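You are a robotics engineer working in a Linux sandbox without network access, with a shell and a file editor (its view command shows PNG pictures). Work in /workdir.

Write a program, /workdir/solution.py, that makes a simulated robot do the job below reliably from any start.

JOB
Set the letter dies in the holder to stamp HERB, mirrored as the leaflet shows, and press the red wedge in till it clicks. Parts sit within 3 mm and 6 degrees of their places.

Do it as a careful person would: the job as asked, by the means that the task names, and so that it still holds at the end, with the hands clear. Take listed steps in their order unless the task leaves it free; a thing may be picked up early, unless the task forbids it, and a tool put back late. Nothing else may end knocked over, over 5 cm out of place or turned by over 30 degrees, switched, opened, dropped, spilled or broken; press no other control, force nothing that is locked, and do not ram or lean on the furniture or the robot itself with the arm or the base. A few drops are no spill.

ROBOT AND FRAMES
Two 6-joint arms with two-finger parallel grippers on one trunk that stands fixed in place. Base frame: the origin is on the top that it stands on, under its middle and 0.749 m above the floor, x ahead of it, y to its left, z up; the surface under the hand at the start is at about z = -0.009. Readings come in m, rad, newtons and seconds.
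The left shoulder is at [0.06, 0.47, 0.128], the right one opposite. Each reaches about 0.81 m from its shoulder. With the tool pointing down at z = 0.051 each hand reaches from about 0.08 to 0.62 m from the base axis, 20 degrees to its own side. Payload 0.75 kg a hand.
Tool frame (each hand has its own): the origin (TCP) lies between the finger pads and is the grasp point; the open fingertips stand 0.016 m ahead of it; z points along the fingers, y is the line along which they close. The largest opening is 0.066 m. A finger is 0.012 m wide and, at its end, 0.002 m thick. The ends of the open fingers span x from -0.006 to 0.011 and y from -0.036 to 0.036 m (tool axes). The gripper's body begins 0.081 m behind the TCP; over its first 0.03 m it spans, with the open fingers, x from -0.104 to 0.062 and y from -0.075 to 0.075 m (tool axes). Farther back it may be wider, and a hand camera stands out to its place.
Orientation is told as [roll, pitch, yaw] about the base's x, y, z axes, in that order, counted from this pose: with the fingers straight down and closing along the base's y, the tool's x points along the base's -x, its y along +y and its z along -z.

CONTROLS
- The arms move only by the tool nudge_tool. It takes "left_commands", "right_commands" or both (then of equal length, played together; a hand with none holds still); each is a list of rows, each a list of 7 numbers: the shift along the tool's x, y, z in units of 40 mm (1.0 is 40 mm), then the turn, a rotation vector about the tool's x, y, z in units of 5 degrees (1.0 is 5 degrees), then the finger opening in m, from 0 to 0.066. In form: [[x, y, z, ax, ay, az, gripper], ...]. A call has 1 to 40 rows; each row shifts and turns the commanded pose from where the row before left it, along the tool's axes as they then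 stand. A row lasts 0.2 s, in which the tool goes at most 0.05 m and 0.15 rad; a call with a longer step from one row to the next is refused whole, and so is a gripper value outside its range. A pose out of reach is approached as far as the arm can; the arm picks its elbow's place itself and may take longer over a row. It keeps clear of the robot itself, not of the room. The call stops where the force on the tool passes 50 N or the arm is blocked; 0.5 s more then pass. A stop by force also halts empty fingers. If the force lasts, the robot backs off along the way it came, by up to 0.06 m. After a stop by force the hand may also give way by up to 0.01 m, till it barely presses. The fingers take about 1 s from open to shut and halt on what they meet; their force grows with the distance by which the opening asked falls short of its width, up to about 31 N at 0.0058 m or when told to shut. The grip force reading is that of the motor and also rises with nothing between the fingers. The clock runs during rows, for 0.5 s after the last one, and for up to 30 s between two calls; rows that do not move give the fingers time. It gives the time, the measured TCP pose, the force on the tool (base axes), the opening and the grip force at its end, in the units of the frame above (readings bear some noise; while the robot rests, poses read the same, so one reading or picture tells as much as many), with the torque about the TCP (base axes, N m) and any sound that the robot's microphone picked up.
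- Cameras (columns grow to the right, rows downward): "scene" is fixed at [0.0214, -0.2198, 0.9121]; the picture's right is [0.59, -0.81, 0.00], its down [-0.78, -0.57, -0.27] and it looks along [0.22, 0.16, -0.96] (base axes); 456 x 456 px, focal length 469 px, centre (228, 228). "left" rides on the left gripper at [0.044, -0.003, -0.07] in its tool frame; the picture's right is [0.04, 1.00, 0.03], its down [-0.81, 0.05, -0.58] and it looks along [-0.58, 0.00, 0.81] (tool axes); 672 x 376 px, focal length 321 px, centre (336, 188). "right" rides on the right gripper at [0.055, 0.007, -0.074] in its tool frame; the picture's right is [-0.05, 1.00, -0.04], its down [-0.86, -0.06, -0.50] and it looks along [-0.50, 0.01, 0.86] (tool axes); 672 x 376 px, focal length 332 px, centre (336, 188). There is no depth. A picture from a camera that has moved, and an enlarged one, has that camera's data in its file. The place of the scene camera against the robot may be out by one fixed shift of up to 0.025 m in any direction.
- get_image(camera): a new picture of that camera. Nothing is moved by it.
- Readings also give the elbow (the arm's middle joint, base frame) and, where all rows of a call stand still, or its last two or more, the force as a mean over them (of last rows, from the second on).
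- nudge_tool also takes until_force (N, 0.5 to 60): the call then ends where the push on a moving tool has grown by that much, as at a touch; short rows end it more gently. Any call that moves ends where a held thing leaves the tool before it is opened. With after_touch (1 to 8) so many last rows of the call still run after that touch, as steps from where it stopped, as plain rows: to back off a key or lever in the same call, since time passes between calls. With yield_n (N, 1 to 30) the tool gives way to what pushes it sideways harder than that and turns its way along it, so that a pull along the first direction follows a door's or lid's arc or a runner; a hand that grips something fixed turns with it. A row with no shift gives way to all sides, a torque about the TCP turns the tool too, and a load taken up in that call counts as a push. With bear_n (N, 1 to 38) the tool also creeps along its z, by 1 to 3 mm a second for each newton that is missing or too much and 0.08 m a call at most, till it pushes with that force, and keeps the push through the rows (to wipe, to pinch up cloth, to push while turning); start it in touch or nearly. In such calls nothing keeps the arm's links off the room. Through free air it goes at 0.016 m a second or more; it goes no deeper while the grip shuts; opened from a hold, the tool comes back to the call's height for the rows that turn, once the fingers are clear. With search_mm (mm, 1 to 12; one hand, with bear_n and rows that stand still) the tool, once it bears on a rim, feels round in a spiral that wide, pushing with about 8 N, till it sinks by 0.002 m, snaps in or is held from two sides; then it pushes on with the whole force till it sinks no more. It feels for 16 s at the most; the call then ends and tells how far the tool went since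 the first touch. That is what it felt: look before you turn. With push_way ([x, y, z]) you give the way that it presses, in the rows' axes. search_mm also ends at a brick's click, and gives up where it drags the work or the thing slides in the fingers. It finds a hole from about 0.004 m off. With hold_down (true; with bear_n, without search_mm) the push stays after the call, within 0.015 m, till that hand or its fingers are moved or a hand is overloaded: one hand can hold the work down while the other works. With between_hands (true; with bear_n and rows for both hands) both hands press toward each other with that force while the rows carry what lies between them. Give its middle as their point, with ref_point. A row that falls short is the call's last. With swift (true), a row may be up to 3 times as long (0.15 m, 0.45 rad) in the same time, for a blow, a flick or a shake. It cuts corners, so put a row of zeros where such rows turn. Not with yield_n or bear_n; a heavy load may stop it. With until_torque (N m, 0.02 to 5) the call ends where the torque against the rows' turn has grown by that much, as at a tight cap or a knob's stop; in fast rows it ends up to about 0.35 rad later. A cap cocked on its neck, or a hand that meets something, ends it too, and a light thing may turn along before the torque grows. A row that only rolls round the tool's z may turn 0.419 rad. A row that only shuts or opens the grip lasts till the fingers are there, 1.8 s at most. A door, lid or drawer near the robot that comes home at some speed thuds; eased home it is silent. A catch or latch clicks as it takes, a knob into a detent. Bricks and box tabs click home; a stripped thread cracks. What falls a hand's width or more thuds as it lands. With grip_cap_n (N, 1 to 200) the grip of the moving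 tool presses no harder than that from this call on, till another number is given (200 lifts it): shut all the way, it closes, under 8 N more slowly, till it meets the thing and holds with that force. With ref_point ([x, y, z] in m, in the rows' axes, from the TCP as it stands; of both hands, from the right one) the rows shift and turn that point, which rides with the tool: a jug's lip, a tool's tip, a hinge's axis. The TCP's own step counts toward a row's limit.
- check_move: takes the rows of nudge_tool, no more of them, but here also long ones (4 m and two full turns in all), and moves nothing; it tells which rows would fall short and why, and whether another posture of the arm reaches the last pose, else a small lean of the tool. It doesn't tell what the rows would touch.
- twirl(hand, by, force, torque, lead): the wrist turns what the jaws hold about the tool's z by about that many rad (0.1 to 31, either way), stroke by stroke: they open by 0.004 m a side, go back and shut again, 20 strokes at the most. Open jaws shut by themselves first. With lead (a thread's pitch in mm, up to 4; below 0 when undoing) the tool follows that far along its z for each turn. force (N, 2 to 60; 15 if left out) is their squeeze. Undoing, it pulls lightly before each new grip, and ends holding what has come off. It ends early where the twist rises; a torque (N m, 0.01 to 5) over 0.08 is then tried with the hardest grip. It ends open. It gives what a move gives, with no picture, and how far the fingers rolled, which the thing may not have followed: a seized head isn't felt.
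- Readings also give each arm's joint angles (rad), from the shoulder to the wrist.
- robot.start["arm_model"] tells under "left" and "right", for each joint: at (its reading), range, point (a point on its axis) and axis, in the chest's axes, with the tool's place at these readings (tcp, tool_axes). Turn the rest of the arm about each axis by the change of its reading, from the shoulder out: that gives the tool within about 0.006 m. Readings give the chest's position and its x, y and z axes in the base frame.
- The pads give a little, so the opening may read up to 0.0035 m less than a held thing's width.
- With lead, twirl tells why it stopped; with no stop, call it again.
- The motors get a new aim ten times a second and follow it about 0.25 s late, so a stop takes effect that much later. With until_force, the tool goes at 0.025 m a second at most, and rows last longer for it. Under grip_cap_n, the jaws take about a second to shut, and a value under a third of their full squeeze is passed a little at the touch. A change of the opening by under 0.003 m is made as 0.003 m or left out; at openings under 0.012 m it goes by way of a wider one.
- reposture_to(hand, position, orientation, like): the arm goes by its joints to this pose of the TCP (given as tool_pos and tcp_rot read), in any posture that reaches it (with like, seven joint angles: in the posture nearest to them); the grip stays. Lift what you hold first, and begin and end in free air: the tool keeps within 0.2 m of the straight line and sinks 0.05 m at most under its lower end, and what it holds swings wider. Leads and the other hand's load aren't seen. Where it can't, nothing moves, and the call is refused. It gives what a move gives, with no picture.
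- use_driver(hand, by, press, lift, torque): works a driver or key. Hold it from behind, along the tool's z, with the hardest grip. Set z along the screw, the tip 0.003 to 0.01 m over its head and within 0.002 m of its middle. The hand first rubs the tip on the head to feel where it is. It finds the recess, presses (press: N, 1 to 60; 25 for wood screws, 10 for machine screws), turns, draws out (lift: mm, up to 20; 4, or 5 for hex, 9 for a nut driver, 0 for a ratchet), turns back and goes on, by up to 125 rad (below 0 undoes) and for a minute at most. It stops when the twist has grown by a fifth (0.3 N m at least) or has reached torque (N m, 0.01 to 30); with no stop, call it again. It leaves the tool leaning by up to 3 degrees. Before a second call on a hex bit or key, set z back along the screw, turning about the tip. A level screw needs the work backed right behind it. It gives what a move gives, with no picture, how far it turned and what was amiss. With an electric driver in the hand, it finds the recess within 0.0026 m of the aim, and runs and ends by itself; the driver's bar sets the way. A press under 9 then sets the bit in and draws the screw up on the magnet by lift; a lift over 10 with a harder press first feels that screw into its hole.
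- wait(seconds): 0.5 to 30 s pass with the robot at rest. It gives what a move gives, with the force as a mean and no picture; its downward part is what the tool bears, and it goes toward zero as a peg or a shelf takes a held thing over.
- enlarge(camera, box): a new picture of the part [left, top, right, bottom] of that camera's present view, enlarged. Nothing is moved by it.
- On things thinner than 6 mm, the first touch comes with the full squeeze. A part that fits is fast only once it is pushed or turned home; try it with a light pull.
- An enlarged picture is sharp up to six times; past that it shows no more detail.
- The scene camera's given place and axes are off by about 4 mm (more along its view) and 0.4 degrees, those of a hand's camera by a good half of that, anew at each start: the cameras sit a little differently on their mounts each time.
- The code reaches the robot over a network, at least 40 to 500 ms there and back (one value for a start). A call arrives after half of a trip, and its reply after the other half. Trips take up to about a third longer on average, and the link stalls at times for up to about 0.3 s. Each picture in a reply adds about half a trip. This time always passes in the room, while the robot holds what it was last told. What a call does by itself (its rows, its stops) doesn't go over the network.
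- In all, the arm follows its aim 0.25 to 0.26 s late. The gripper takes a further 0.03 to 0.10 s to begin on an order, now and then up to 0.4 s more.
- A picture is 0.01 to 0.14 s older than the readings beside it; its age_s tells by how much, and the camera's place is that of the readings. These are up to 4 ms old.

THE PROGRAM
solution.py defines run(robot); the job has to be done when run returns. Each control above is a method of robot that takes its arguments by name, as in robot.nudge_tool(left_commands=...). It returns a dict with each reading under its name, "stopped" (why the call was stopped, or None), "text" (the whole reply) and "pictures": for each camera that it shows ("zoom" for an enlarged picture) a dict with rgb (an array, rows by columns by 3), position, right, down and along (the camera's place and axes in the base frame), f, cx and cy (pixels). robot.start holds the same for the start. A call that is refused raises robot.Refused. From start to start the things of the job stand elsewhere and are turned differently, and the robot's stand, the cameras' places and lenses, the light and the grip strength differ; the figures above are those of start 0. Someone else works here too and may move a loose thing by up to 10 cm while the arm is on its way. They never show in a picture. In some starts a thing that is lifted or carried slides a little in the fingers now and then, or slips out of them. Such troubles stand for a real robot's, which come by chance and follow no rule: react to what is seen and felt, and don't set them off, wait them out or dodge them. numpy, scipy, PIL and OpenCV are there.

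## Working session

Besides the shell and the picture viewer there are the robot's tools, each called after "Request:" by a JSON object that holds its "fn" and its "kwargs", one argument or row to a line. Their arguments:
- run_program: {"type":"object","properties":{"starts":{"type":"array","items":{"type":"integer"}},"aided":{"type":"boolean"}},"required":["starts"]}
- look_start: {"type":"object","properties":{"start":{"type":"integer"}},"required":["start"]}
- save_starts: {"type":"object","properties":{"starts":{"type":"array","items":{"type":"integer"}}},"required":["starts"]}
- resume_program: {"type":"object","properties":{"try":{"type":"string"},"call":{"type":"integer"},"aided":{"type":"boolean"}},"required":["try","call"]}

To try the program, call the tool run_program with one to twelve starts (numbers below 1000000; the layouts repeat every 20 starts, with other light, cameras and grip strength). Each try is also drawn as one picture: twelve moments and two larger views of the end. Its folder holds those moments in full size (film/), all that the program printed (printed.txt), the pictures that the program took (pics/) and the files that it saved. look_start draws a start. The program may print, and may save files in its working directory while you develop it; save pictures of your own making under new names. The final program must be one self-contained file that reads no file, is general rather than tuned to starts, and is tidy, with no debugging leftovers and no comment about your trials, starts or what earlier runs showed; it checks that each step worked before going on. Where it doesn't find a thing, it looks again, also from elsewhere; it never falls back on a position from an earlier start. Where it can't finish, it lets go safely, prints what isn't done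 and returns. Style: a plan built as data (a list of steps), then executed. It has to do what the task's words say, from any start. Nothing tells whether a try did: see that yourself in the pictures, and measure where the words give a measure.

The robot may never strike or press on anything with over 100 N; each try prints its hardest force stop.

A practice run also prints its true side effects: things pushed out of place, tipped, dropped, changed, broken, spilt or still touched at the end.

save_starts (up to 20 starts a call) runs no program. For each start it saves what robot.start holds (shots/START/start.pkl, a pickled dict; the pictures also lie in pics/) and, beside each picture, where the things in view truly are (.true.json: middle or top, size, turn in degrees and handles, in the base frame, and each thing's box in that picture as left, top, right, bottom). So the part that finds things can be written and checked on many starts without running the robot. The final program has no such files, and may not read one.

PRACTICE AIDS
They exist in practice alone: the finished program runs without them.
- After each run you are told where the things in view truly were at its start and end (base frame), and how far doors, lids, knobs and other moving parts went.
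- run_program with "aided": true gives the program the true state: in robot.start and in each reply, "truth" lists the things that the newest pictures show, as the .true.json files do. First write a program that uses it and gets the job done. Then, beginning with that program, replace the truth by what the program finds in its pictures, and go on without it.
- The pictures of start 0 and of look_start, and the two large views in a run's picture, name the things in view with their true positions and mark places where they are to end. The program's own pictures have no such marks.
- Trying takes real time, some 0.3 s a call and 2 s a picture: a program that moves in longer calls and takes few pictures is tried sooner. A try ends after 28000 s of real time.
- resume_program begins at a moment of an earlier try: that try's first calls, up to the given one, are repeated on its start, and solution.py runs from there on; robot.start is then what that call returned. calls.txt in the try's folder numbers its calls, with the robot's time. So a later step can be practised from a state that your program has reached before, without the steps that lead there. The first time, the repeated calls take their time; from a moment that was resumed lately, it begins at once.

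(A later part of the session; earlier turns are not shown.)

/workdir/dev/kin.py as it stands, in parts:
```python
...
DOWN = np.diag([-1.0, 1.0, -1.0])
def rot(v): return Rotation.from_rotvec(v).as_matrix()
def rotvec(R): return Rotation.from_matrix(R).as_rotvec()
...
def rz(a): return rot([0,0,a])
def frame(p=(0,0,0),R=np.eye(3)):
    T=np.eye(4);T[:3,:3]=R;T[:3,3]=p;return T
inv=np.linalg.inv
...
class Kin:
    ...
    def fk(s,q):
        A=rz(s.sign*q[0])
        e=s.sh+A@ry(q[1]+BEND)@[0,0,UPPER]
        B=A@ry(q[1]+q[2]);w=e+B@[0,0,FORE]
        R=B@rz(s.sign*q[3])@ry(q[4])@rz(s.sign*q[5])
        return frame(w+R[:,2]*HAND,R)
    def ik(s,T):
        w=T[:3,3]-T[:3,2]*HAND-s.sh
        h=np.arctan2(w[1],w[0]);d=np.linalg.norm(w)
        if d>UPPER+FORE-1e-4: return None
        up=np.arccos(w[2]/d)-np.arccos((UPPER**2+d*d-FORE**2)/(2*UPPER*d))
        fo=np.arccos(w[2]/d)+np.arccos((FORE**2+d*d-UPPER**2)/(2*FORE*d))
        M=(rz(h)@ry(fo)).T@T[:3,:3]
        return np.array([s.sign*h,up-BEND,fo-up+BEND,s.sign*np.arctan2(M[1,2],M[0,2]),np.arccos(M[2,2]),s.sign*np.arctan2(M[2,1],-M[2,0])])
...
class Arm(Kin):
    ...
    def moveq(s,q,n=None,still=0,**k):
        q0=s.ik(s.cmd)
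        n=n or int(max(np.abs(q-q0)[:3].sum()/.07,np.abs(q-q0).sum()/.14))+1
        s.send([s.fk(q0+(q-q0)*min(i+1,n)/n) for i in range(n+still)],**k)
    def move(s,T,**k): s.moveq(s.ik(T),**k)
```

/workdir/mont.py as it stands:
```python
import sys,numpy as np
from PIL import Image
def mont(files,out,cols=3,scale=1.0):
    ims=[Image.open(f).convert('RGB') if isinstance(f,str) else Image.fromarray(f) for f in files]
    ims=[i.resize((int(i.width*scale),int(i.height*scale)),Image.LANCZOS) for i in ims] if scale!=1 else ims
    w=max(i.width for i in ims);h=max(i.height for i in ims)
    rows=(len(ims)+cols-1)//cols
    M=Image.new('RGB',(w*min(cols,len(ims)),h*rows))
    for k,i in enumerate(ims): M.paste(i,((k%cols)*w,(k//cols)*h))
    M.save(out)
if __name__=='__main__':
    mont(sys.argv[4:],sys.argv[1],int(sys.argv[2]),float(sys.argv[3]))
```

View /workdir/pics/a.png

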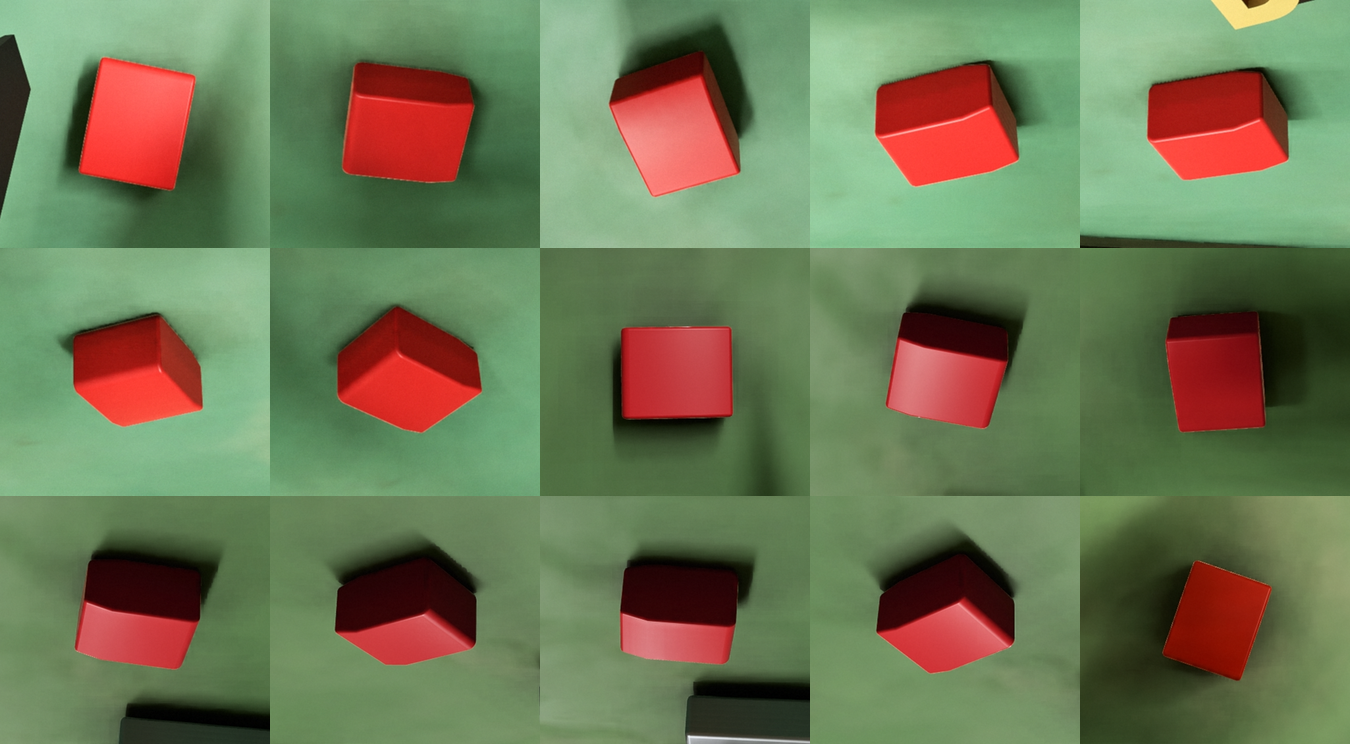

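View /workdir/pics/b.png

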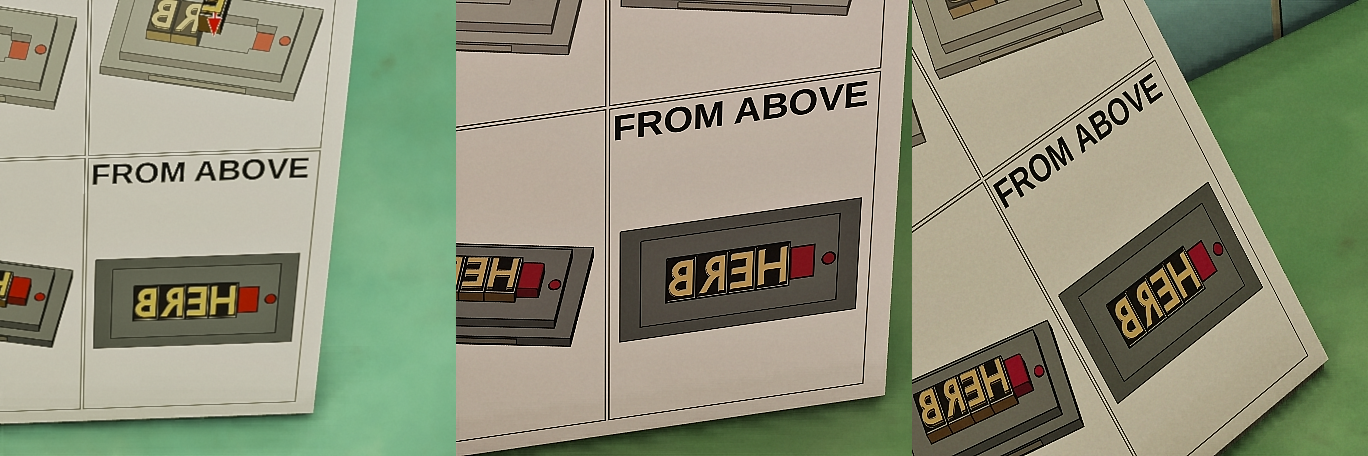

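```bash
cd /workdir && cat > dev/a5.py <<'E'
import pickle,cv2,numpy as np
s=[s for s in pickle.load(open('runs/006_start7/data.pkl','rb')) if s['tag']=='leaflet'][0]
im=s['rgb'];g=im.astype(np.float32).mean(2)
from scipy.ndimage import map_coordinates
c=np.array([(620-456,231),(861-456,197),(857-456,310),(619-456,343)],float)
lines=[]
for i in range(4):
    a,b=c[i],c[(i+1)%4];d=(b-a)/np.linalg.norm(b-a);n=np.array([d[1],-d[0]]);P=[]
    for t in np.linspace(.1,.9,30):
        o=np.arange(-4,4,.1);p=a+(b-a)*t+o[:,None]*n;v=map_coordinates(g,[p[:,1],p[:,0]],order=3);P.append(p[np.argmax(np.gradient(v))]-.5*n)
    vx,vy,x,y=cv2.fitLine(np.float32(P),cv2.DIST_L2,0,.01,.01).ravel();lines.append(np.cross([x,y,1],[x+vx,y+vy,1]))
c=np.array([np.cross(lines[i-1],lines[i]) for i in range(4)]);c=c[:,:2]/c[:,2:]
k=9
H=cv2.getPerspectiveTransform(np.float32(c),np.float32([(0,0),(140,0),(140,72),(0,72)])*k+30)
o=cv2.warpPerspective(im,H,(140*k+60,72*k+60),flags=cv2.INTER_CUBIC)
o=np.clip(o*1.5,0,255).astype(np.uint8)
for x in range(-70,71,2):
    cv2.line(o,((x+70)*k+30,170),((x+70)*k+30,190 if x%10 else 210),(255,255,255),1)
    if x%10==0: cv2.putText(o,str(x),((x+70)*k+15,160),0,.5,(255,255,255))
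cv2.imwrite('pics/a.png',o[...,::-1])
from scipy.signal import find_peaks
G=o.astype(float).mean(2)
for y0,y1 in((-12.9,-12.3),(-9,9),(-28,-24)):
    v=G[int((36-y1)*k+30):int((36-y0)*k+30)].mean(0);print(y0,'dark',((find_peaks(-v,prominence=8)[0]-30)/k-70).round(1),'bright',((find_peaks(v,prominence=12)[0]-30)/k-70).round(1))
for x0,x1 in((-40,28),(34,43),(53,55)):
    v=G[:,int((70+x0)*k+30):int((70+x1)*k+30)].mean(1);print(x0,(36-(find_peaks(-v,prominence=8)[0]-30)/k).round(1))
E
python3 dev/a5.py
```

```text
-12.9 dark [-69.8 -68.1 -57.8 -56.4 -42.9 -34.6 -30.4 -26.8 -25.2 -22.1 -18.   -8.
  -6.4  -1.3   2.8   7.9  10.   11.2  15.2  19.4  23.8  27.9  29.4  31.3
  56.2  58.   59.6  69.9] bright [-68.8 -58.6 -57.  -43.8 -26.  -23.7  -7.2   1.1   8.9  21.8  28.7  30.6
  56.9  58.9  68.8]
-9 dark [-69.7 -68.2 -57.9 -56.3 -42.4 -33.4 -31.7 -28.7 -26.8 -25.  -12.7  -9.9
  -8.1  -6.6   3.1   6.4   8.2  10.4  13.4  15.3  23.2  26.2  28.   29.7
  42.   43.9  55.9  58.   68.2  69.8] bright [-68.9 -58.6 -57.1 -43.9 -37.9 -30.4 -27.9 -25.9 -17.9 -11.4  -9.1  -7.4
  -3.7   4.3   7.2   9.   11.7  14.2  16.1  24.6  27.   28.8  42.8  44.9
  57.1  58.8  69. ]
-28 dark [-69.8 -68.  -57.7 -56.2 -52.1 -48.  -43.8 -39.8 -35.4 -31.3 -27.3 -23.2
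 -19.1 -14.8 -10.7  -6.7  -2.3   1.8   6.    9.9  14.4  18.4  22.8  26.7
  30.8  35.2  39.2  43.4  47.7  51.8  56.2  58.   59.7  69.9] bright [-68.7 -58.9 -56.9 -11.7   0.8   9.   13.2  17.3  21.4  29.8  33.9  42.2
  57.   59.   68.8]
-40 [ 35.8  34.2  28.   26.3  21.4  15.9  14.1  12.2  10.1   3.   -0.4  -2.4
  -9.9 -12.6 -14.3 -26.3 -28.1 -34.2 -35.8]
34 [ 35.9  29.8  28.1  26.3  20.7  12.   10.1   8.3 -10.2 -26.3 -28.1 -34.2
 -35.8]
53 [ 36.   33.1  28.   26.3  12.3   3.3   0.8  -3.6 -26.6 -28.1 -29.7 -35.9]
```

View /workdir/pics/a.png

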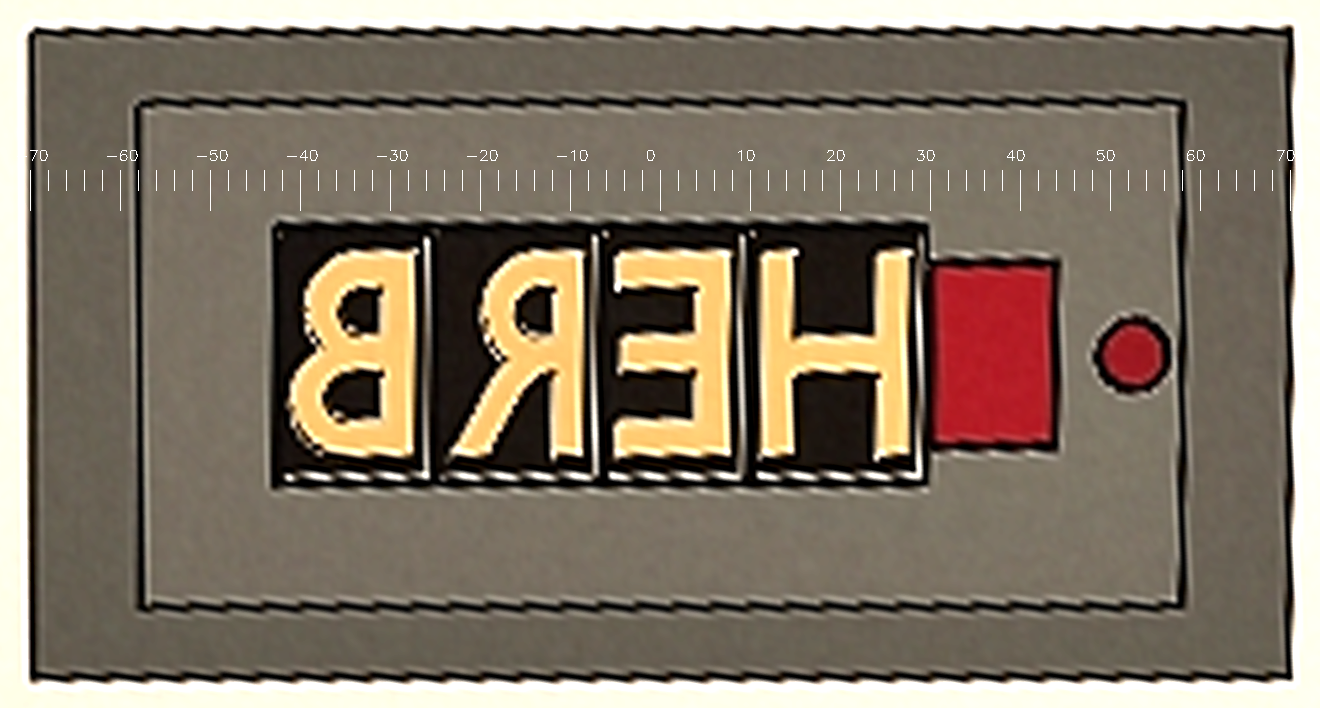

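```bash
cd /workdir && cat > dev/geo.py <<'E'
"offline geometry tools"
import sys; sys.path.insert(0,'dev'); sys.path.insert(0,'.')
from kin import *
import cv2
from scipy.ndimage import gaussian_filter1d
from scipy.optimize import least_squares
from mont import mont
def cam(p): return frame(p['position'],np.array([p['right'],p['down'],p['along']]).T)
def ortho(T):
    T=T.copy();T[:3,:3]=Rotation.from_matrix(T[:3,:3]).as_matrix();return T
def tf(T,P): return P@T[:3,:3].T+T[:3,3]
def proj(p,X): return X[...,:2]/X[...,2:]*p['f']+[p['cx']-.5,p['cy']-.5]
def step(v): return frame(v[:3],rot(v[3:]))
def seg(a,b,n):
    a,b=np.array(a,float),np.array(b,float);t=(np.arange(n)+1)/(n+1)
    return np.c_[a+t[:,None]*(b-a),np.tile((b-a)/np.linalg.norm(b-a),(n,1))]
def hidden(eye,P,boxes):
    h=np.zeros(len(P),bool);d=eye-P
    for lo,hi in boxes:
        with np.errstate(all='ignore'):
            t0=(np.array(lo)+.15-P)/d;t1=(np.array(hi)-.15-P)/d
        h|=np.maximum(np.minimum(t0,t1).max(1),0)<np.maximum(t0,t1).min(1)
    return h
def fingermask(p):
    im=cv2.GaussianBlur(p['rgb'],(0,0),1.5).astype(int)
    m=((im.max(2)<75)&(im[...,1]-im[...,0]<9)&(im[...,0]-im[...,2]<14)).astype(np.uint8)
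    m=cv2.morphologyEx(m,cv2.MORPH_OPEN,np.ones((9,9)))
    n,lab,st,_=cv2.connectedComponentsWithStats(m)
    return cv2.dilate(((st[:,4]>9000)[lab]&(m>0)).astype(np.uint8),np.ones((15,15)))>0
def visible(p,T,S,boxes):
    if 'mask' not in p: p['mask']=fingermask(p)
    X=tf(T,S[:,:3]);uv=proj(p,X);h,w=p['mask'].shape
    ok=(uv[:,0]>4)&(uv[:,0]<w-5)&(uv[:,1]>4)&(uv[:,1]<h-5)&~hidden(inv(T)[:3,3],S[:,:3],boxes)
    ok[ok]=~p['mask'][uv[ok,1].astype(int),uv[ok,0].astype(int)]
    return ok
def match(p,T,S,sig,signed=None,feat=None):
    uv=proj(p,tf(T,S[:,:3]));t=proj(p,tf(T,S[:,:3]+.1*S[:,3:6]))-uv;t/=np.linalg.norm(t,axis=1)[:,None];n=np.c_[-t[:,1],t[:,0]]
    r=3*sig+3;o=np.arange(-r,r+.01,.5)
    im=p['rgb'].astype(np.float32) if feat is None else feat
    v=0
    for k in(-2,-1,0,1,2):
        g=(uv[:,None]+o[None,:,None]*n[:,None]+k*t[:,None]).astype(np.float32)
        v=v+cv2.remap(im,g[...,0],g[...,1],cv2.INTER_LINEAR,borderMode=cv2.BORDER_REPLICATE).reshape(len(uv),len(o),-1)/5
    d=gaussian_filter1d(v,1.2,axis=1,order=1)*2
    E=(d**2).mean(2)
    if signed is not None: E[signed]=np.maximum(-d[signed][...,:2].mean(2),0)**2
    E=gaussian_filter1d(E,1.5,axis=1)
    W=E*np.exp(-.5*(o/sig)**2);s=W.sum(1)+1e-9
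    m=W@o/s;var=W@o**2/s-m*m
    strength=s/np.exp(-.5*(o/sig)**2).sum()
    return uv+m[:,None]*n,n,strength/(strength+6)/(var+.3)
def fit(p,T,S,boxes,sigs=(4,3,2,2,1.5,1.5,1.5,1.5,1.5),signed=None,feat=None,prior=(10,.05),vis=None):
    for sig in sigs:
        ok=visible(p,T,S,boxes)
        if vis: ok&=vis(T)
        if ok.sum()<10: return T,0,None
        s=S[ok]
        tg,n,w=match(p,T,s,sig,None if signed is None else signed[ok],feat)
        for it in range(3):
            f=lambda v:((proj(p,tf(T@step(v),s[:,:3]))-tg)*n).sum(1)
            r=f(np.zeros(6));J=np.array([(f(e*1e-4)-r)/1e-4 for e in np.eye(6)]).T
            ww=w/(1+(r/(.5*sig))**2)
            A=J.T@(J*ww[:,None])+np.diag([prior[0]**-2]*3+[prior[1]**-2]*3)*sig**2
            T=T@step(-np.linalg.solve(A,J.T@(ww*r)))
    return T,ww.mean(),(ok,tg,n,w)
def draw(p,T,S,boxes,k=2,crop=True):
    im=cv2.resize(p['rgb'],None,fx=k,fy=k,interpolation=cv2.INTER_CUBIC)
    uv=(proj(p,tf(T,S[visible(p,T,S,boxes),:3]))+.5)*k-.5
    for u in uv: cv2.circle(im,tuple(int(x*16) for x in u),16,(0,0,255),-1,cv2.LINE_AA,4)
    if crop and len(uv):
        lo=np.maximum(uv.min(0)-20,0).astype(int);hi=(uv.max(0)+20).astype(int);im=im[lo[1]:hi[1],lo[0]:hi[0]]
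    return im
def omaps(p,blur):
    im=cv2.GaussianBlur(p['rgb'].astype(np.float32),(0,0),.8);gx=cv2.Sobel(im,-1,1,0)/8;gy=cv2.Sobel(im,-1,0,1)/8
    a,b,c=[cv2.GaussianBlur(x.mean(2),(0,0),1) for x in(gx*gx,gx*gy,gy*gy)]
    d=a+c+8
    return cv2.GaussianBlur(np.dstack([(a-c)/d,2*b/d]),(0,0),blur)
def coarse(p,T,S,boxes,yaws,rng,zs=(0,)):
    M=omaps(p,1.5);best=(-1e9,)
    if 'mask' not in p: p['mask']=fingermask(p)
    M[p['mask']]=0;h,w=M.shape[:2]
    M=cv2.copyMakeBorder(M,rng,rng,rng,rng,cv2.BORDER_CONSTANT)
    for z in zs:
      for y in yaws:
        U=T@frame(R=rz(y));U[:3,3]*=1+z;s=S[~hidden(inv(U)[:3,3],S[:,:3],boxes)]
        uv=proj(p,tf(U,s[:,:3]));t=proj(p,tf(U,s[:,:3]+.1*s[:,3:6]))-uv;an=2*np.arctan2(t[:,1],t[:,0])
        i=np.round(uv).astype(int);ok=(i>=0).all(1)&(i<[w,h]).all(1)
        K=np.zeros((h,w,2),np.float32);np.add.at(K,(i[ok,1],i[ok,0]),-np.c_[np.cos(an),np.sin(an)][ok])
        _,v,_,l=cv2.minMaxLoc(cv2.matchTemplate(M,K,cv2.TM_CCORR))
        if v>best[0]:
            U[:2,3]+=(np.array(l)-rng)/p['f']*U[2,3];best=(v,U)
    return best[1]
def truepose(t):
    c=np.array(t['centre'])*1000;c[2]=t['foot_top_z'][0]*1000
    return frame(c,rz(np.radians(t['yaw'])))
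def cammm(p):
    C=ortho(cam(p));C[:3,3]*=1000;return C
E
cat > dev/g_holder.py <<'E'
from geo import *
names='h1 ux uy sx0 sx1 sy px py dx dr fl top by'.split()
g0=np.array([16,58,28,-43,29.8,14.5,44.3,10.4,52.5,4,16,27,36.])
def model(g):
    h1,ux,uy,sx0,sx1,sy,px,py,dx,dr,fl,top,by=g
    S=[]
    def loop(pts,z,ns):
        for i,n in enumerate(ns):
            if n: S.append(seg((*pts[i],z),(*pts[(i+1)%len(pts)],z),n))
    R=lambda x,y:[(-x,-y),(x,-y),(x,y),(-x,y)]
    loop(R(70,by),h1,[40,20]*2);loop(R(70,by),0,[40,20]*2);loop(R(ux,uy),top,[36,18]*2);loop(R(ux,uy),h1,[36,18]*2)
    slot=[(sx0,-sy),(sx1,-sy),(sx1,-py),(px,-py),(px,py),(sx1,py),(sx1,sy),(sx0,sy)]
    loop(slot,top,[36,1,7,10,7,1,36,14]);loop(slot,fl,[30,0,0,0,0,0,30,10])
    a=np.arange(16)*np.pi/8;S.append(np.c_[dx+dr*np.cos(a),dr*np.sin(a),top+0*a,-np.sin(a),np.cos(a),0*a])
    B=[((-70,-by,0),(70,by,min(h1,fl))),((-ux,-uy,0),(ux,-sy,top)),((-ux,sy,0),(ux,uy,top)),((-ux,-uy,0),(sx0,uy,top)),((px,-uy,0),(ux,uy,top)),((sx1,py,0),(ux,uy,top)),((sx1,-uy,0),(ux,-py,top))]
    return np.vstack(S),B
if __name__=='__main__':
    S,B=model(g0);V=[]
    for st in(5,7,12):
        for p in pickle.load(open(f'runs/006_start{st}/data.pkl','rb')):
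            if p['tag']!='die holder':continue
            t=p['truth']['die holder'];s=t['size'][0]/.14
            T=inv(cammm(p))@truepose(t);T[:3,3]/=s;p['T0']=T;p['st']=st;p['s']=s
            T=coarse(p,T,S,B,np.radians(np.arange(-10,10.1,2)),70,(-.05,0,.05))
            T,q,_=fit(p,T,S,B,sigs=(4,4,3,3,3,2,2,2,1.5,1.5,1.5,1.5));p['Tf']=T;p['q']=q;V.append(p)
    print(np.array([p['q'] for p in V]).round(2))
    pickle.dump(V,open('dev/holder_views.pkl','wb'))
    mont([cv2.resize(draw(p,p['Tf'],S,B),(340,280),interpolation=cv2.INTER_AREA) for p in V[::4]],'pics/a.png',4)
E
time python3 dev/g_holder.py
```

```text
[0.58 0.57 0.59 0.59 0.68 0.63 0.6  0.64 0.6  0.57 0.76 0.58 0.54 0.65 0.55 0.64 0.61 0.67 0.54 0.47 0.6  0.55 0.63 0.57 0.58 0.52 0.59 0.52 0.58 0.62 0.65 0.57 0.52 0.63 0.52 0.31 0.67 0.64 0.64
 0.27 0.57 0.52 0.56 0.51 0.55 0.51 0.5  0.52 0.52 0.66 0.61 0.64 0.61 0.56 0.74 0.58 0.68 0.58 0.69]
real	0m36.917s
user	0m36.542s
sys	0m0.599s
```

View /workdir/pics/a.png

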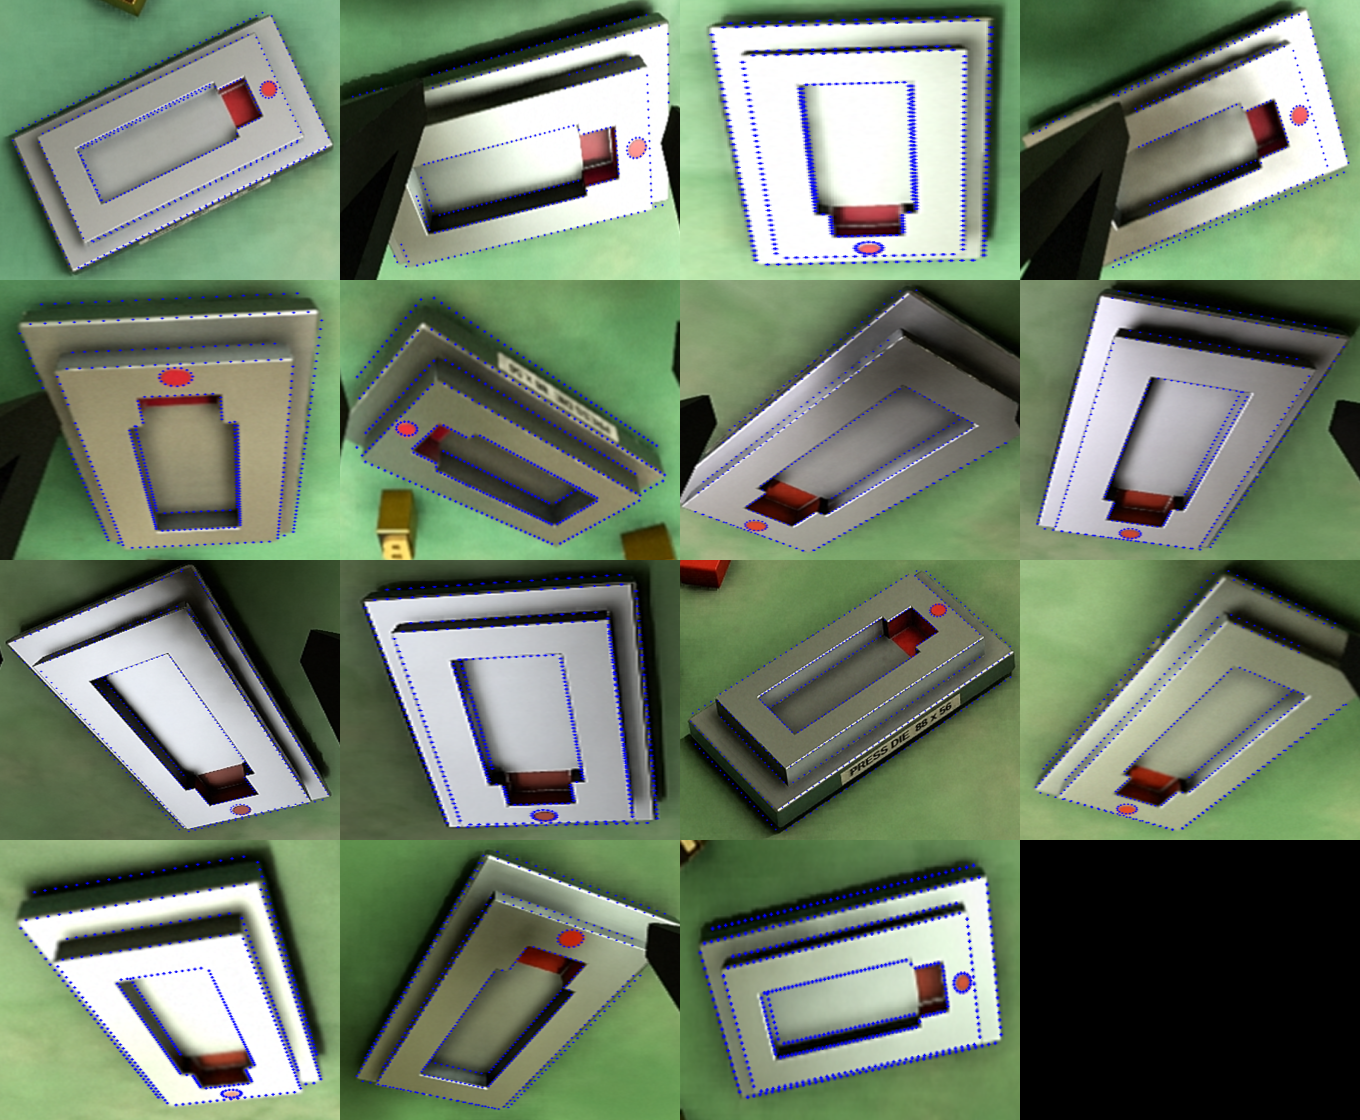

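```bash
cd /workdir && cat >> dev/geo.py <<'E'
def joint(V,model,g0,free,sigs=(2,2,1.5,1.5,1.5,1.2,1.2,1.2),**kw):
    g=g0.copy()
    for sig in sigs:
        S,B=model(g)[:2];dS=[(model(g+.01*np.eye(len(g))[i])[0]-S)[:,:3] for i in free]
        A=np.eye(len(free))*1e-1;b=np.zeros(len(free))
        for p in V:
            k=dict(kw)
            if 'feat' in p:k['feat']=p['feat']
            T,q,m=fit(p,p['Tf'],S,B,sigs=(sig,)*3,**k);p['Tf']=T;p['q']=q
            ok,tg,n,w=m;P=S[ok,:3]
            f=lambda v,d=0:((proj(p,tf(T@step(v),P+d))-tg)*n).sum(1)
            r=f(np.zeros(6));J=np.array([(f(e*1e-4)-r)/1e-4 for e in np.eye(6)]).T
            G=np.array([(f(np.zeros(6),d[ok])-r)/.01 for d in dS]).T
            sw=np.sqrt(w/(1+(r/(.5*sig))**2));J=J*sw[:,None];G=G*sw[:,None];r=r*sw
            G=G-J@np.linalg.lstsq(J,G,rcond=None)[0];A+=G.T@G;b+=G.T@r
        g[free]-=1.3*np.linalg.solve(A,b)
    return g
E
cat > dev/g_holder2.py <<'E'
from g_holder import *
V=[p for p in pickle.load(open('dev/holder_views.pkl','rb')) if p['q']>.4]
for st in (5,7,12,None):
    W=[p for p in V if st in(None,p['st'])]
    g=joint(W,model,g0,list(range(13)));print(st,' '.join(f'{n}={v:.2f}' for n,v in zip(names,g)),np.mean([p['q'] for p in W]))
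pickle.dump(V,open('dev/holder_views2.pkl','wb'))
np.set_printoptions(precision=1,floatmode='fixed')
for p in V:
    if p['st']==12: continue
    T=p['Tf'].copy();T[:3,3]*=p['s'];C=truepose(p['truth']['die holder'])@inv(T);C0=cammm(p)
    if p['side']=='scene': print('scene',C[:3,3]-C0[:3,3],np.degrees(rotvec(C[:3,:3]@C0[:3,:3].T)));continue
    T0=p['T'].copy();T0[:3,3]*=1000;Tt=C@inv(C0)@T0
    print(p['side'],np.degrees(Kin(p['side']).ik(p['T'])),'dp',Tt[:3,3]-T0[:3,3],'base',np.degrees(rotvec(Tt[:3,:3]@T0[:3,:3].T)),'tool',np.degrees(rotvec(T0[:3,:3].T@Tt[:3,:3])),(inv(T0)@Tt)[:3,3])
E
time python3 dev/g_holder2.py
```

```text
5 h1=11.78 ux=58.25 uy=28.01 sx0=-43.36 sx1=29.88 sy=14.68 px=44.31 py=10.46 dx=52.92 dr=3.71 fl=12.72 top=24.40 by=35.60 0.7764002969324317
7 h1=11.20 ux=58.41 uy=28.15 sx0=-43.86 sx1=30.08 sy=14.95 px=44.70 py=10.68 dx=53.23 dr=3.80 fl=12.19 top=23.80 by=35.57 0.8030734898171903
12 h1=11.45 ux=58.13 uy=27.93 sx0=-43.23 sx1=30.00 sy=14.66 px=44.43 py=10.37 dx=53.01 dr=3.66 fl=12.50 top=24.15 by=35.38 0.7743109899927149
None h1=11.50 ux=58.25 uy=28.03 sx0=-43.47 sx1=29.95 sy=14.77 px=44.44 py=10.50 dx=53.02 dr=3.73 fl=12.47 top=24.16 by=35.51 0.7786615816035013
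scene [80.5 17.4 28.9] [-1.9  4.0 -0.2]
left [ 58.9  44.4  50.5  19.7 117.7  30.2] dp [-8.2 -6.2 -1.0] base [-1.0 -1.5  1.1] tool [ 0.7 -1.8 -0.8] [ 2.1 -9.6  3.3]
left [64.5 28.2 74.3  9.8 96.8 27.0] dp [-7.0 -5.0 -0.2] base [-2.0 -0.5  0.9] tool [ 1.6 -1.6 -0.4] [ 2.3 -8.2  1.2]
left [70.9 24.0 86.6  4.3 71.4 82.5] dp [-7.7 -9.5 -0.2] base [-1.3 -1.1  0.9] tool [ 1.6 -0.8 -0.8] [ 9.6 -7.5  0.8]
left [  62.5   23.5   85.4   -3.9   67.8 -110.7] dp [-2.2 -3.1  0.3] base [-2.2 -0.3  0.9] tool [-2.2  0.1 -1.0] [-2.5  2.9 -0.5]
left [ 68.4  30.8  69.1   2.4  76.6 154.2] dp [-3.4 -8.3  2.7] base [-2.3 -0.4  0.7] tool [ 0.6  2.3 -0.7] [ 8.6  2.9 -2.0]
left [ 68.7   5.9 110.1  -2.7  59.7   4.5] dp [-8.9 -4.3  0.7] base [-1.9 -0.7  0.8] tool [ 0.1 -2.0 -0.9] [-0.3 -9.8 -1.0]
left [ 68.1  38.2  48.6   1.8  89.2 166.6] dp [-3.7 -8.0  1.6] base [-1.8 -0.7  0.8] tool [ 0.5  1.9 -0.7] [ 7.5  4.9 -0.9]
left [ 67.3  14.0  81.2  -2.7 100.2  -8.3] dp [-6.9 -3.9  1.5] base [-1.5 -0.6  0.7] tool [ 0.0 -1.6 -0.7] [-1.6 -7.6 -2.1]
left [71.0 17.6 92.7  2.3 72.4 48.8] dp [-9.5 -6.3 -1.2] base [-2.2 -1.3  0.8] tool [ 1.7 -2.0 -0.7] [ 6.4 -9.4  1.5]
left [ 44.1  13.4  97.1  14.3  68.1 -97.6] dp [ 0.6 -1.1  1.9] base [-0.7 -1.1  0.7] tool [-1.3  0.3 -0.4] [-0.7  1.3 -1.8]
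right [ 63.4  24.9  83.9  24.6  47.7 124.7] dp [ 6.1 -6.4 -5.0] base [-0.8  2.7  0.2] tool [ 2.5 -0.1  1.2] [-9.3  3.9  0.4]
right [  72.5   40.2   52.1  -14.4   83.0 -115.4] dp [  3.5 -12.2  -4.7] base [-1.1  1.9 -0.5] tool [-0.8 -2.0  0.2] [ 0.2 12.4  5.4]
right [73.4 35.9 67.5 -2.1 76.1 14.4] dp [ 3.7 -8.4 -6.3] base [-1.0  1.9 -0.4] tool [-1.1  1.8  0.3] [ 5.5 -7.3  6.4]
right [ 71.6  34.3  70.3  -0.8  74.6 -14.7] dp [ 3.3 -8.2 -4.2] base [-1.8  3.0 -0.4] tool [-2.8  2.0  0.4] [ 8.0 -3.7  4.2]
right [ 66.5  32.8  67.2   0.9  79.2 -61.6] dp [ 2.9 -8.5 -5.5] base [-1.1  3.9 -0.1] tool [-3.8 -1.6  0.2] [8.5 3.0 5.3]
right [ 64.0  26.2  81.1   7.3  66.3 -55.9] dp [ 1.6 -7.0 -5.3] base [-0.7  2.9 -0.0] tool [-2.9 -0.7  0.5] [7.7 1.9 4.1]
right [  61.6   54.1   19.2    2.0  107.3 -111.8] dp [ 1.8 -8.6 -2.2] base [-1.7  2.4  1.5] tool [-2.0 -2.2 -1.5] [2.8 8.3 2.1]
right [ 67.3  43.9  32.7  -9.8 106.5 -84.6] dp [-2.1 -8.6 -0.1] base [-1.9  1.1  0.6] tool [-2.0  0.0 -0.9] [2.5 8.5 0.8]
right [76.0 54.6 29.5 -2.6 97.3 96.8] dp [ 6.6 -8.5 -5.5] base [-2.1  2.3  0.5] tool [ 2.8  1.3 -0.6] [-8.9 -5.4  6.0]
right [ 76.8   8.0 105.6  -8.1  49.0  12.3] dp [ 6.0 -8.1 -9.3] base [-1.3  1.8 -0.5] tool [-1.0  1.9  0.7] [ 8.1 -8.0  7.7]
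scene [-7.3 12.4 20.0] [ 0.4 -0.1 -0.2]
left [ 53.4  47.6  43.0  26.6  72.6 115.6] dp [0.3 0.7 6.8] base [-0.3  2.9  1.2] tool [-1.6  1.4 -2.4] [ 2.9 -0.3 -6.2]
left [ 58.3  60.6  18.8   3.2  99.3 -27.9] dp [2.5 9.5 3.4] base [0.1 2.5 1.4] tool [ 2.5  0.2 -1.5] [ 9.2  2.9 -3.9]
left [62.2 54.4 33.5  0.9 90.2 17.3] dp [-0.2  7.4  7.0] base [0.7 4.9 2.4] tool [ 2.9  3.9 -2.6] [ 5.2  4.9 -7.3]
left [64.6 50.6 36.0  0.0 90.9 35.9] dp [-2.0  8.3  2.9] base [-0.9  2.3  1.6] tool [ 1.8  1.6 -1.7] [ 5.6  6.2 -3.2]
left [69.3 44.4 50.1 -8.1 78.1 54.0] dp [-3.3  6.9  1.4] base [-0.7  2.0  2.0] tool [ 0.8  1.7 -2.3] [ 4.7  5.7 -2.4]
left [63.4 38.8 49.3  1.2 89.4 14.9] dp [-0.1  8.9  4.3] base [-0.1  2.7  1.9] tool [ 2.1  1.7 -2.0] [ 6.6  5.7 -4.7]
left [ 60.1  51.7  34.4   2.6  92.0 -10.5] dp [1.0 9.1 3.7] base [-0.0  2.5  1.6] tool [ 2.3  0.7 -1.8] [ 8.1  3.8 -4.2]
left [ 51.2  24.6  81.5  14.8  60.3 -40.7] dp [3.5 9.1 0.6] base [-0.5  3.2  1.5] tool [ 2.6 -0.4 -2.5] [ 8.2  4.0 -3.7]
right [ 62.4  45.9  47.6 -31.1 110.7 -54.6] dp [-2.2 -0.0 -5.7] base [ 2.6  4.1 -1.6] tool [-3.2 -4.0 -0.5] [-4.2  2.0  3.9]
right [  55.7   26.7   76.7  -20.7   68.1 -109.8] dp [-2.7 -1.1 -2.4] base [ 3.7  3.5 -2.5] tool [ 2.0 -4.0  3.5] [-3.2  1.5  1.3]
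right [ 54.0  38.0  61.5   2.0  76.4 162.8] dp [-1.8  1.5  7.1] base [ 5.1  2.3 -2.6] tool [3.6 4.1 2.9] [ 1.4 -2.3 -7.0]
right [56.4 27.0 81.9  4.1 74.1 64.8] dp [-3.0  1.5  3.8] base [ 4.0  3.2 -3.4] tool [-3.7  3.9  3.0] [ 3.5  0.9 -3.5]
right [58.7 29.8 71.1  4.7 79.0 99.4] dp [-1.0  7.5 11.9] base [ 2.9  6.3 -3.0] tool [1.8 6.7 3.1] [  6.7   4.8 -11.5]
right [ 57.3  51.4  24.0   3.1 101.2 148.6] dp [-2.0  0.8  6.8] base [ 4.3  3.3 -0.7] tool [3.2 4.2 0.9] [ 1.3 -2.1 -6.7]
right [  51.8   36.8   45.5   -3.6   82.9 -163.8] dp [-1.5 -1.1  6.7] base [ 4.6  2.4 -1.2] tool [4.6 0.7 2.4] [ 0.0 -0.1 -7.0]
right [57.2 26.4 81.1  3.7 75.6 65.4] dp [-3.8  1.2  3.9] base [ 4.0  3.1 -3.1] tool [-3.7  3.7  2.7] [ 4.2  0.5 -3.6]
real	0m12.452s
user	0m12.424s
sys	0m0.144s
```

```bash
cd /workdir && cat > dev/k1.py <<'E'
from g_holder import *
np.set_printoptions(precision=2,floatmode='fixed')
V=pickle.load(open('dev/holder_views2.pkl','rb'))
g=np.array([11.5,58.25,28.03,-43.47,29.95,14.77,44.44,10.5,53.02,3.73,12.47,24.16,35.51]);S,B=model(g)
# small random moves: does the true pose follow the reading?
shots,log=pickle.load(open('runs/005_start1/data.pkl','rb'))
t=dict(centre=[.332,-.02,.005],foot_top_z=[-.005,0],yaw=-105);s=138/140
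prev=None
for p in shots:
    if p['tag']!='rand':continue
    T=inv(cammm(p))@truepose(t);T[:3,3]/=s
    T=coarse(p,T,S,B,np.radians(np.arange(-10,10.1,2)),70,(-.1,-.05,0,.05))
    T,q,m=fit(p,T,S,B,sigs=(4,4,3,3,3,2,2,2)+(1.5,)*20)
    T[:3,3]*=s;C=truepose(t)@inv(T);C0=cammm(p);T0=p['T'].copy();T0[:3,3]*=1000;Tt=C@inv(C0)@T0
    k=Kin('right')
    print(round(q,2),(k.ik(p['cmd'])-k.ik(p['T']))*1000,'dp',tf(Tt,np.array([0,0,55.]))-tf(T0,np.array([0,0,55.])),np.degrees(rotvec(Tt[:3,:3]@T0[:3,:3].T)))
E
time python3 dev/k1.py
```

```text
0.6 [ 3.06 -5.68 -4.53  1.87 -0.24 -1.75] dp [-0.63 -5.28  0.95] [0.36 2.20 6.73]
0.58 [-5.42 -3.67 -4.18  3.53  0.79 11.44] dp [-0.54 -5.08  0.82] [-0.19  1.82  6.69]
0.57 [ -5.55 -12.81  14.02   2.60  -3.73  -7.50] dp [-0.56 -5.53  1.52] [0.00 2.18 6.78]
0.58 [-5.09  2.89 -2.95  3.74 -2.96  6.57] dp [-1.20 -5.32  1.63] [0.30 2.69 6.66]
0.63 [  1.30 -16.01   4.46   1.87   4.17  -0.82] dp [-1.17 -5.53  1.09] [0.12 2.41 6.68]
0.65 [ 4.34 -9.39 -2.28  1.12 -2.67 -1.28] dp [-1.12 -5.66  1.48] [-0.19  2.06  6.73]
0.6 [ -0.30 -29.62  12.65   4.52  -9.39   5.69] dp [-0.73 -5.20  1.23] [0.11 2.13 6.69]
0.59 [ 4.43 -0.67 -4.53  6.22  5.51  6.58] dp [-0.62 -5.40  0.68] [0.16 1.91 6.66]
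0.57 [  3.27 -23.94  13.68   0.97  -6.03   4.41] dp [-0.59 -4.95  0.77] [-0.65  1.73  6.64]
0.53 [ 1.93  5.04 -2.60  1.18 -0.83 -1.26] dp [-0.27 -5.47  1.15] [-0.93  1.95  6.71]
0.57 [ 4.26 -6.66  8.97  1.03  3.84  8.89] dp [-0.56 -5.40  0.77] [-1.06  1.79  6.63]
0.55 [  0.47 -27.98  18.25   3.78  -5.74  -0.80] dp [-0.49 -5.60  0.80] [0.00 2.00 6.71]
real	0m9.899s
user	0m9.930s
sys	0m0.176s
```

```bash
cd /workdir && cat > dev/k2.py <<'E'
from g_holder import *
np.set_printoptions(precision=2,floatmode='fixed')
V=pickle.load(open('dev/holder_views2.pkl','rb'))
g=np.array([11.5,58.25,28.03,-43.47,29.95,14.77,44.44,10.5,53.02,3.73,12.47,24.16,35.51]);S,B=model(g)
def mm(T):
    T=T.copy();T[:3,3]*=1000;return T
for st in(5,7,12):
  W=[p for p in V if p['st']==st and p['side']!='scene']
  for p in W:
    p['Tf'],q,p['m']=fit(p,p['Tf'],S,B,sigs=(1.2,)*5);k=Kin(p['side']);p['qr']=k.ik(p['T']);p['mount']=inv(mm(k.fk(p['qr'])))@cammm(p)
  for mode in('free','off','off+sag'):
    def res(x,full=False):
        r=[];out=[]
        H=truepose(W[0]['truth']['die holder'])@frame(x[:3]+[0,0,2.84*W[0]['s']],rz(x[3]/57.3));s=W[0]['s']*(1+x[4]/100)
        for p in W:
            a=x[5:20] if p['side']=='left' else x[20:35];q=p['qr'].copy();k=Kin(p['side'])
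            m3=np.sin(q[1]+q[2]+q[4]);m2=np.sin(q[1]+q[2])+.25*m3;m1=np.sin(q[1]+.196)+.6*m2
            q=q+np.radians(a[:6]);
            if mode=='off+sag': q[[1,2,4]]+=np.radians(a[6:9]*[m1,m2,m3])
            T=inv(mm(k.fk(q))@p['mount']@frame(a[9:12],rot(np.radians(a[12:]))))@H;T[:3,3]/=s
            if mode=='free':T=p['Tf']
            ok,tg,n,w=p['m'];r.append(((proj(p,tf(T,S[ok,:3]))-tg)*n).sum(1)*np.sqrt(w)*.3)
            out.append(tf(inv(T)@p['Tf'],np.array([0,0,24.])) -[0,0,24])
        if full: return np.sqrt(np.mean(np.concatenate(r)**2))/.3,np.array(out)
        return np.r_[np.concatenate(r),x/np.r_[.4,.4,.4,.3,.3,([3]*6+[1]*3+[2]*3+[.25]*3)*2]]
    o=least_squares(res,np.zeros(35),diff_step=None,max_nfev=1 if mode=='free' else 20);e,out=res(o.x,True)
    print(st,mode,round(e,3),'rms mm',out.std(0))
    if mode!='free':print('  ',o.x[:5],'\n  ',o.x[5:20],'\n  ',o.x[20:])
E
time python3 dev/k2.py
```

```text
5 free 0.326 rms mm [0.00 0.00 0.00]
5 off 0.473 rms mm [0.33 0.45 0.90]
   [ 1.42  0.19  0.03 -0.36 -0.32] 
   [ 0.89 -0.20 -0.02 -0.02 -1.49  1.34 -0.00  0.00 -0.00 -1.93 -1.34 -2.76 -0.01 -0.09 -0.06] 
   [-1.62  0.10 -0.12  2.06  2.42 -1.43 -0.00 -0.00  0.00  1.01 -0.91  2.16 -0.26 -0.01 -0.04]
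5 off+sag 0.462 rms mm [0.32 0.44 0.89]
   [ 1.03  0.03  0.13 -0.31 -0.31] 
   [ 0.91 -0.40 -0.60 -0.00 -1.71  1.40  0.11  0.89 -0.42 -2.13 -1.31 -3.31 -0.14 -0.08 -0.04] 
   [-1.58  0.09  0.35  2.05  2.39 -1.45  0.00 -0.48  0.07  0.97 -0.87  2.19 -0.25 -0.00 -0.03]
7 free 0.37 rms mm [0.00 0.00 0.00]
7 off 0.649 rms mm [0.93 0.52 1.28]
   [-0.97  0.95  0.14  0.52 -0.40] 
   [-0.70 -0.19 -0.37  1.14  1.31  1.80 -0.00  0.00 -0.00  1.66 -2.92 -4.55  0.16 -0.29 -0.22] 
   [-1.52  0.14 -0.23  4.88 -0.32 -0.25  0.00  0.00 -0.00 -0.36  4.68 -5.39  0.87 -0.21 -0.16]
7 off+sag 0.644 rms mm [0.94 0.51 1.31]
   [-0.63  0.69  0.22  0.50 -0.46] 
   [-0.74  0.10 -1.10  1.24  1.44  1.81 -0.13  0.43  0.56  1.10 -3.32 -3.91  0.16 -0.22 -0.16] 
   [-1.51 -0.45 -0.02  4.85 -0.31 -0.24  0.44 -0.13 -0.14 -0.56  4.30 -5.17  0.74 -0.17 -0.12]
12 free 0.382 rms mm [0.00 0.00 0.00]
12 off 0.523 rms mm [0.42 0.25 0.66]
   [ 1.58 -0.33 -0.02 -0.27 -0.40] 
   [ 1.32  0.32 -0.11 -1.01 -2.55  3.28 -0.00 -0.00 -0.00 -0.37 -1.69 -2.69 -0.08 -0.11 -0.10] 
   [-1.39 -0.32  0.07  2.11  1.28 -1.06 -0.00  0.00 -0.00  0.71 -1.14 -1.33 -0.08  0.22  0.15]
12 off+sag 0.511 rms mm [0.36 0.23 0.57]
   [ 1.30 -0.17  0.03 -0.20 -0.35] 
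   [ 1.30 -0.21 -0.22 -1.01 -2.78  3.35  0.31  0.43 -0.55 -0.40 -0.65 -3.65  0.01 -0.10 -0.08] 
   [-1.41  0.13  0.12  2.16  1.29 -1.19 -0.31 -0.15 -0.26  0.48 -0.86 -1.59 -0.06  0.28  0.19]
real	0m4.862s
user	0m8.115s
sys	0m0.104s
```

```bash
cd /workdir && cat dev/kin.py > solution.py; cat >> solution.py <<'E'
def cam(p): return frame(p['position'],np.array([p['right'],p['down'],p['along']]).T)
def proj(p,X):
    d=np.array(X)-p['position'];return np.array([p['cx']+p['f']*(d@p['right'])/(d@p['along']),p['cy']+p['f']*(d@p['down'])/(d@p['along'])])
def run(robot):
    a=Arm(robot,'right');l=Arm(robot,'left');shots=[];log=[]
    l.move(frame([.28,.47,.22],DOWN))
    sc=robot.start['pictures']['scene'];X=np.array([.25,-.15,.2])
    v=X-sc['position'];v/=np.linalg.norm(v);z=np.array([0,0,-1.]);z-=v*(v@z);z/=np.linalg.norm(z)
    for y,g in((v,.066),(np.cross(v,z),.066),(np.cross(v,z),.028),(np.cross(v,z),0)):
        for s in(1,-1):
            T=frame(X+.06*z,np.array([np.cross(s*y,z),s*y,z]).T);q=a.ik(T);print(q)
            if abs(q[5])<1.58: break
        a.grip=g;a.moveq(q,still=8)
        u=proj(sc,X)
        p=robot.enlarge(camera='scene',box=[u[0]-70,u[1]-70,u[0]+70,u[1]+70])['pictures']['zoom'];p['T']=a.T;shots.append(p)
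        u=proj(sc,T[:3,3]-.015*z)
        p=robot.enlarge(camera='scene',box=[u[0]-36,u[1]-36,u[0]+36,u[1]+36])['pictures']['zoom'];p['T']=a.T;shots.append(p)
        p=robot.get_image(camera='right')['pictures']['right'];p['T']=a.T;p['grip']=a.r['right_grip_width'];shots.append(p)
    a.grip=.04
    a.move(frame([.28,-.05,.14],rz(1.2)@DOWN));a.move(frame([.28,-.05,.08],rz(1.2)@DOWN),still=3)
    for j,st in((0,.0007),(3,.001),(4,.001),(5,.002),(1,.002),(2,.0015)):
        for s in [1]*20+[-1]*24:
            q=a.ik(a.cmd);q[j]+=s*st;a.moveq(q,n=1);log.append((j,q,a.T,a.r['right_joint angles']))
    pickle.dump((shots,log),open('data.pkl','wb'))
E
```

```text
(no output)
```

Request:
{"fn": "run_program", "kwargs": {
  "starts": [4],
  "aided": true
}}

```text
start 4: the program ran to its end; ended at 248 s after 283 calls; force stops 0; side effects: none; picture: runs/007_start4/film.png
truly, at the start (base frame, m): letter b die middle [0.375, -0.024, 0.004], turned 1.0 degrees; letter r die middle [0.269, -0.216, 0.004], turned -92.0 degrees; letter e die middle [0.365, 0.086, 0.004], turned -9.0 degrees; letter h die middle [0.287, 0.133, 0.004], turned 82.0 degrees; locking wedge middle [0.138, -0.091, -0.003], turned -53.0 degrees; letter s die middle [0.379, 0.156, 0.006], turned 49.0 degrees; letter a die middle [0.299, 0.216, 0.004], turned -71.0 degrees; letter l die middle [0.208, -0.311, 0.003], turned -140.0 degrees; die holder middle [0.268, -0.103, 0.004], turned -51.0 degrees; leaflet middle [0.537, -0.04, 0.128], turned -98.0 degrees; herb soap bar middle [0.482, 0.312, 0.008], turned -82.0 degrees
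truly, at the end (base frame, m): letter b die middle [0.375, -0.024, 0.004], turned 1.0 degrees; letter r die middle [0.269, -0.216, 0.004], turned -92.0 degrees; letter e die middle [0.365, 0.086, 0.004], turned -9.0 degrees; letter h die middle [0.287, 0.133, 0.004], turned 82.0 degrees; locking wedge middle [0.138, -0.091, -0.003], turned -53.0 degrees; die holder middle [0.268, -0.103, 0.004], turned -51.0 degrees; letter s die middle [0.379, 0.156, 0.006], turned 49.0 degrees; leaflet middle [0.537, -0.04, 0.128], turned -98.0 degrees; letter a die middle [0.299, 0.216, 0.004], turned -71.0 degrees; letter l die middle [0.208, -0.311, 0.003], turned -140.0 degrees; herb soap bar middle [0.482, 0.312, 0.008], turned -82.0 degrees
[ 0.8754  0.023   1.8925  0.4877  1.1282 -3.0269]
[0.8754 0.023  1.8925 0.4877 1.1282 0.1147]
[0.8754 0.023  1.8925 0.4877 1.1282 1.6855]
[ 0.8754  0.023   1.8925  0.4877  1.1282 -1.4561]
[0.8754 0.023  1.8925 0.4877 1.1282 1.6855]
[ 0.8754  0.023   1.8925  0.4877  1.1282 -1.4561]
[0.8754 0.023  1.8925 0.4877 1.1282 1.6855]
[ 0.8754  0.023   1.8925  0.4877  1.1282 -1.4561]
```

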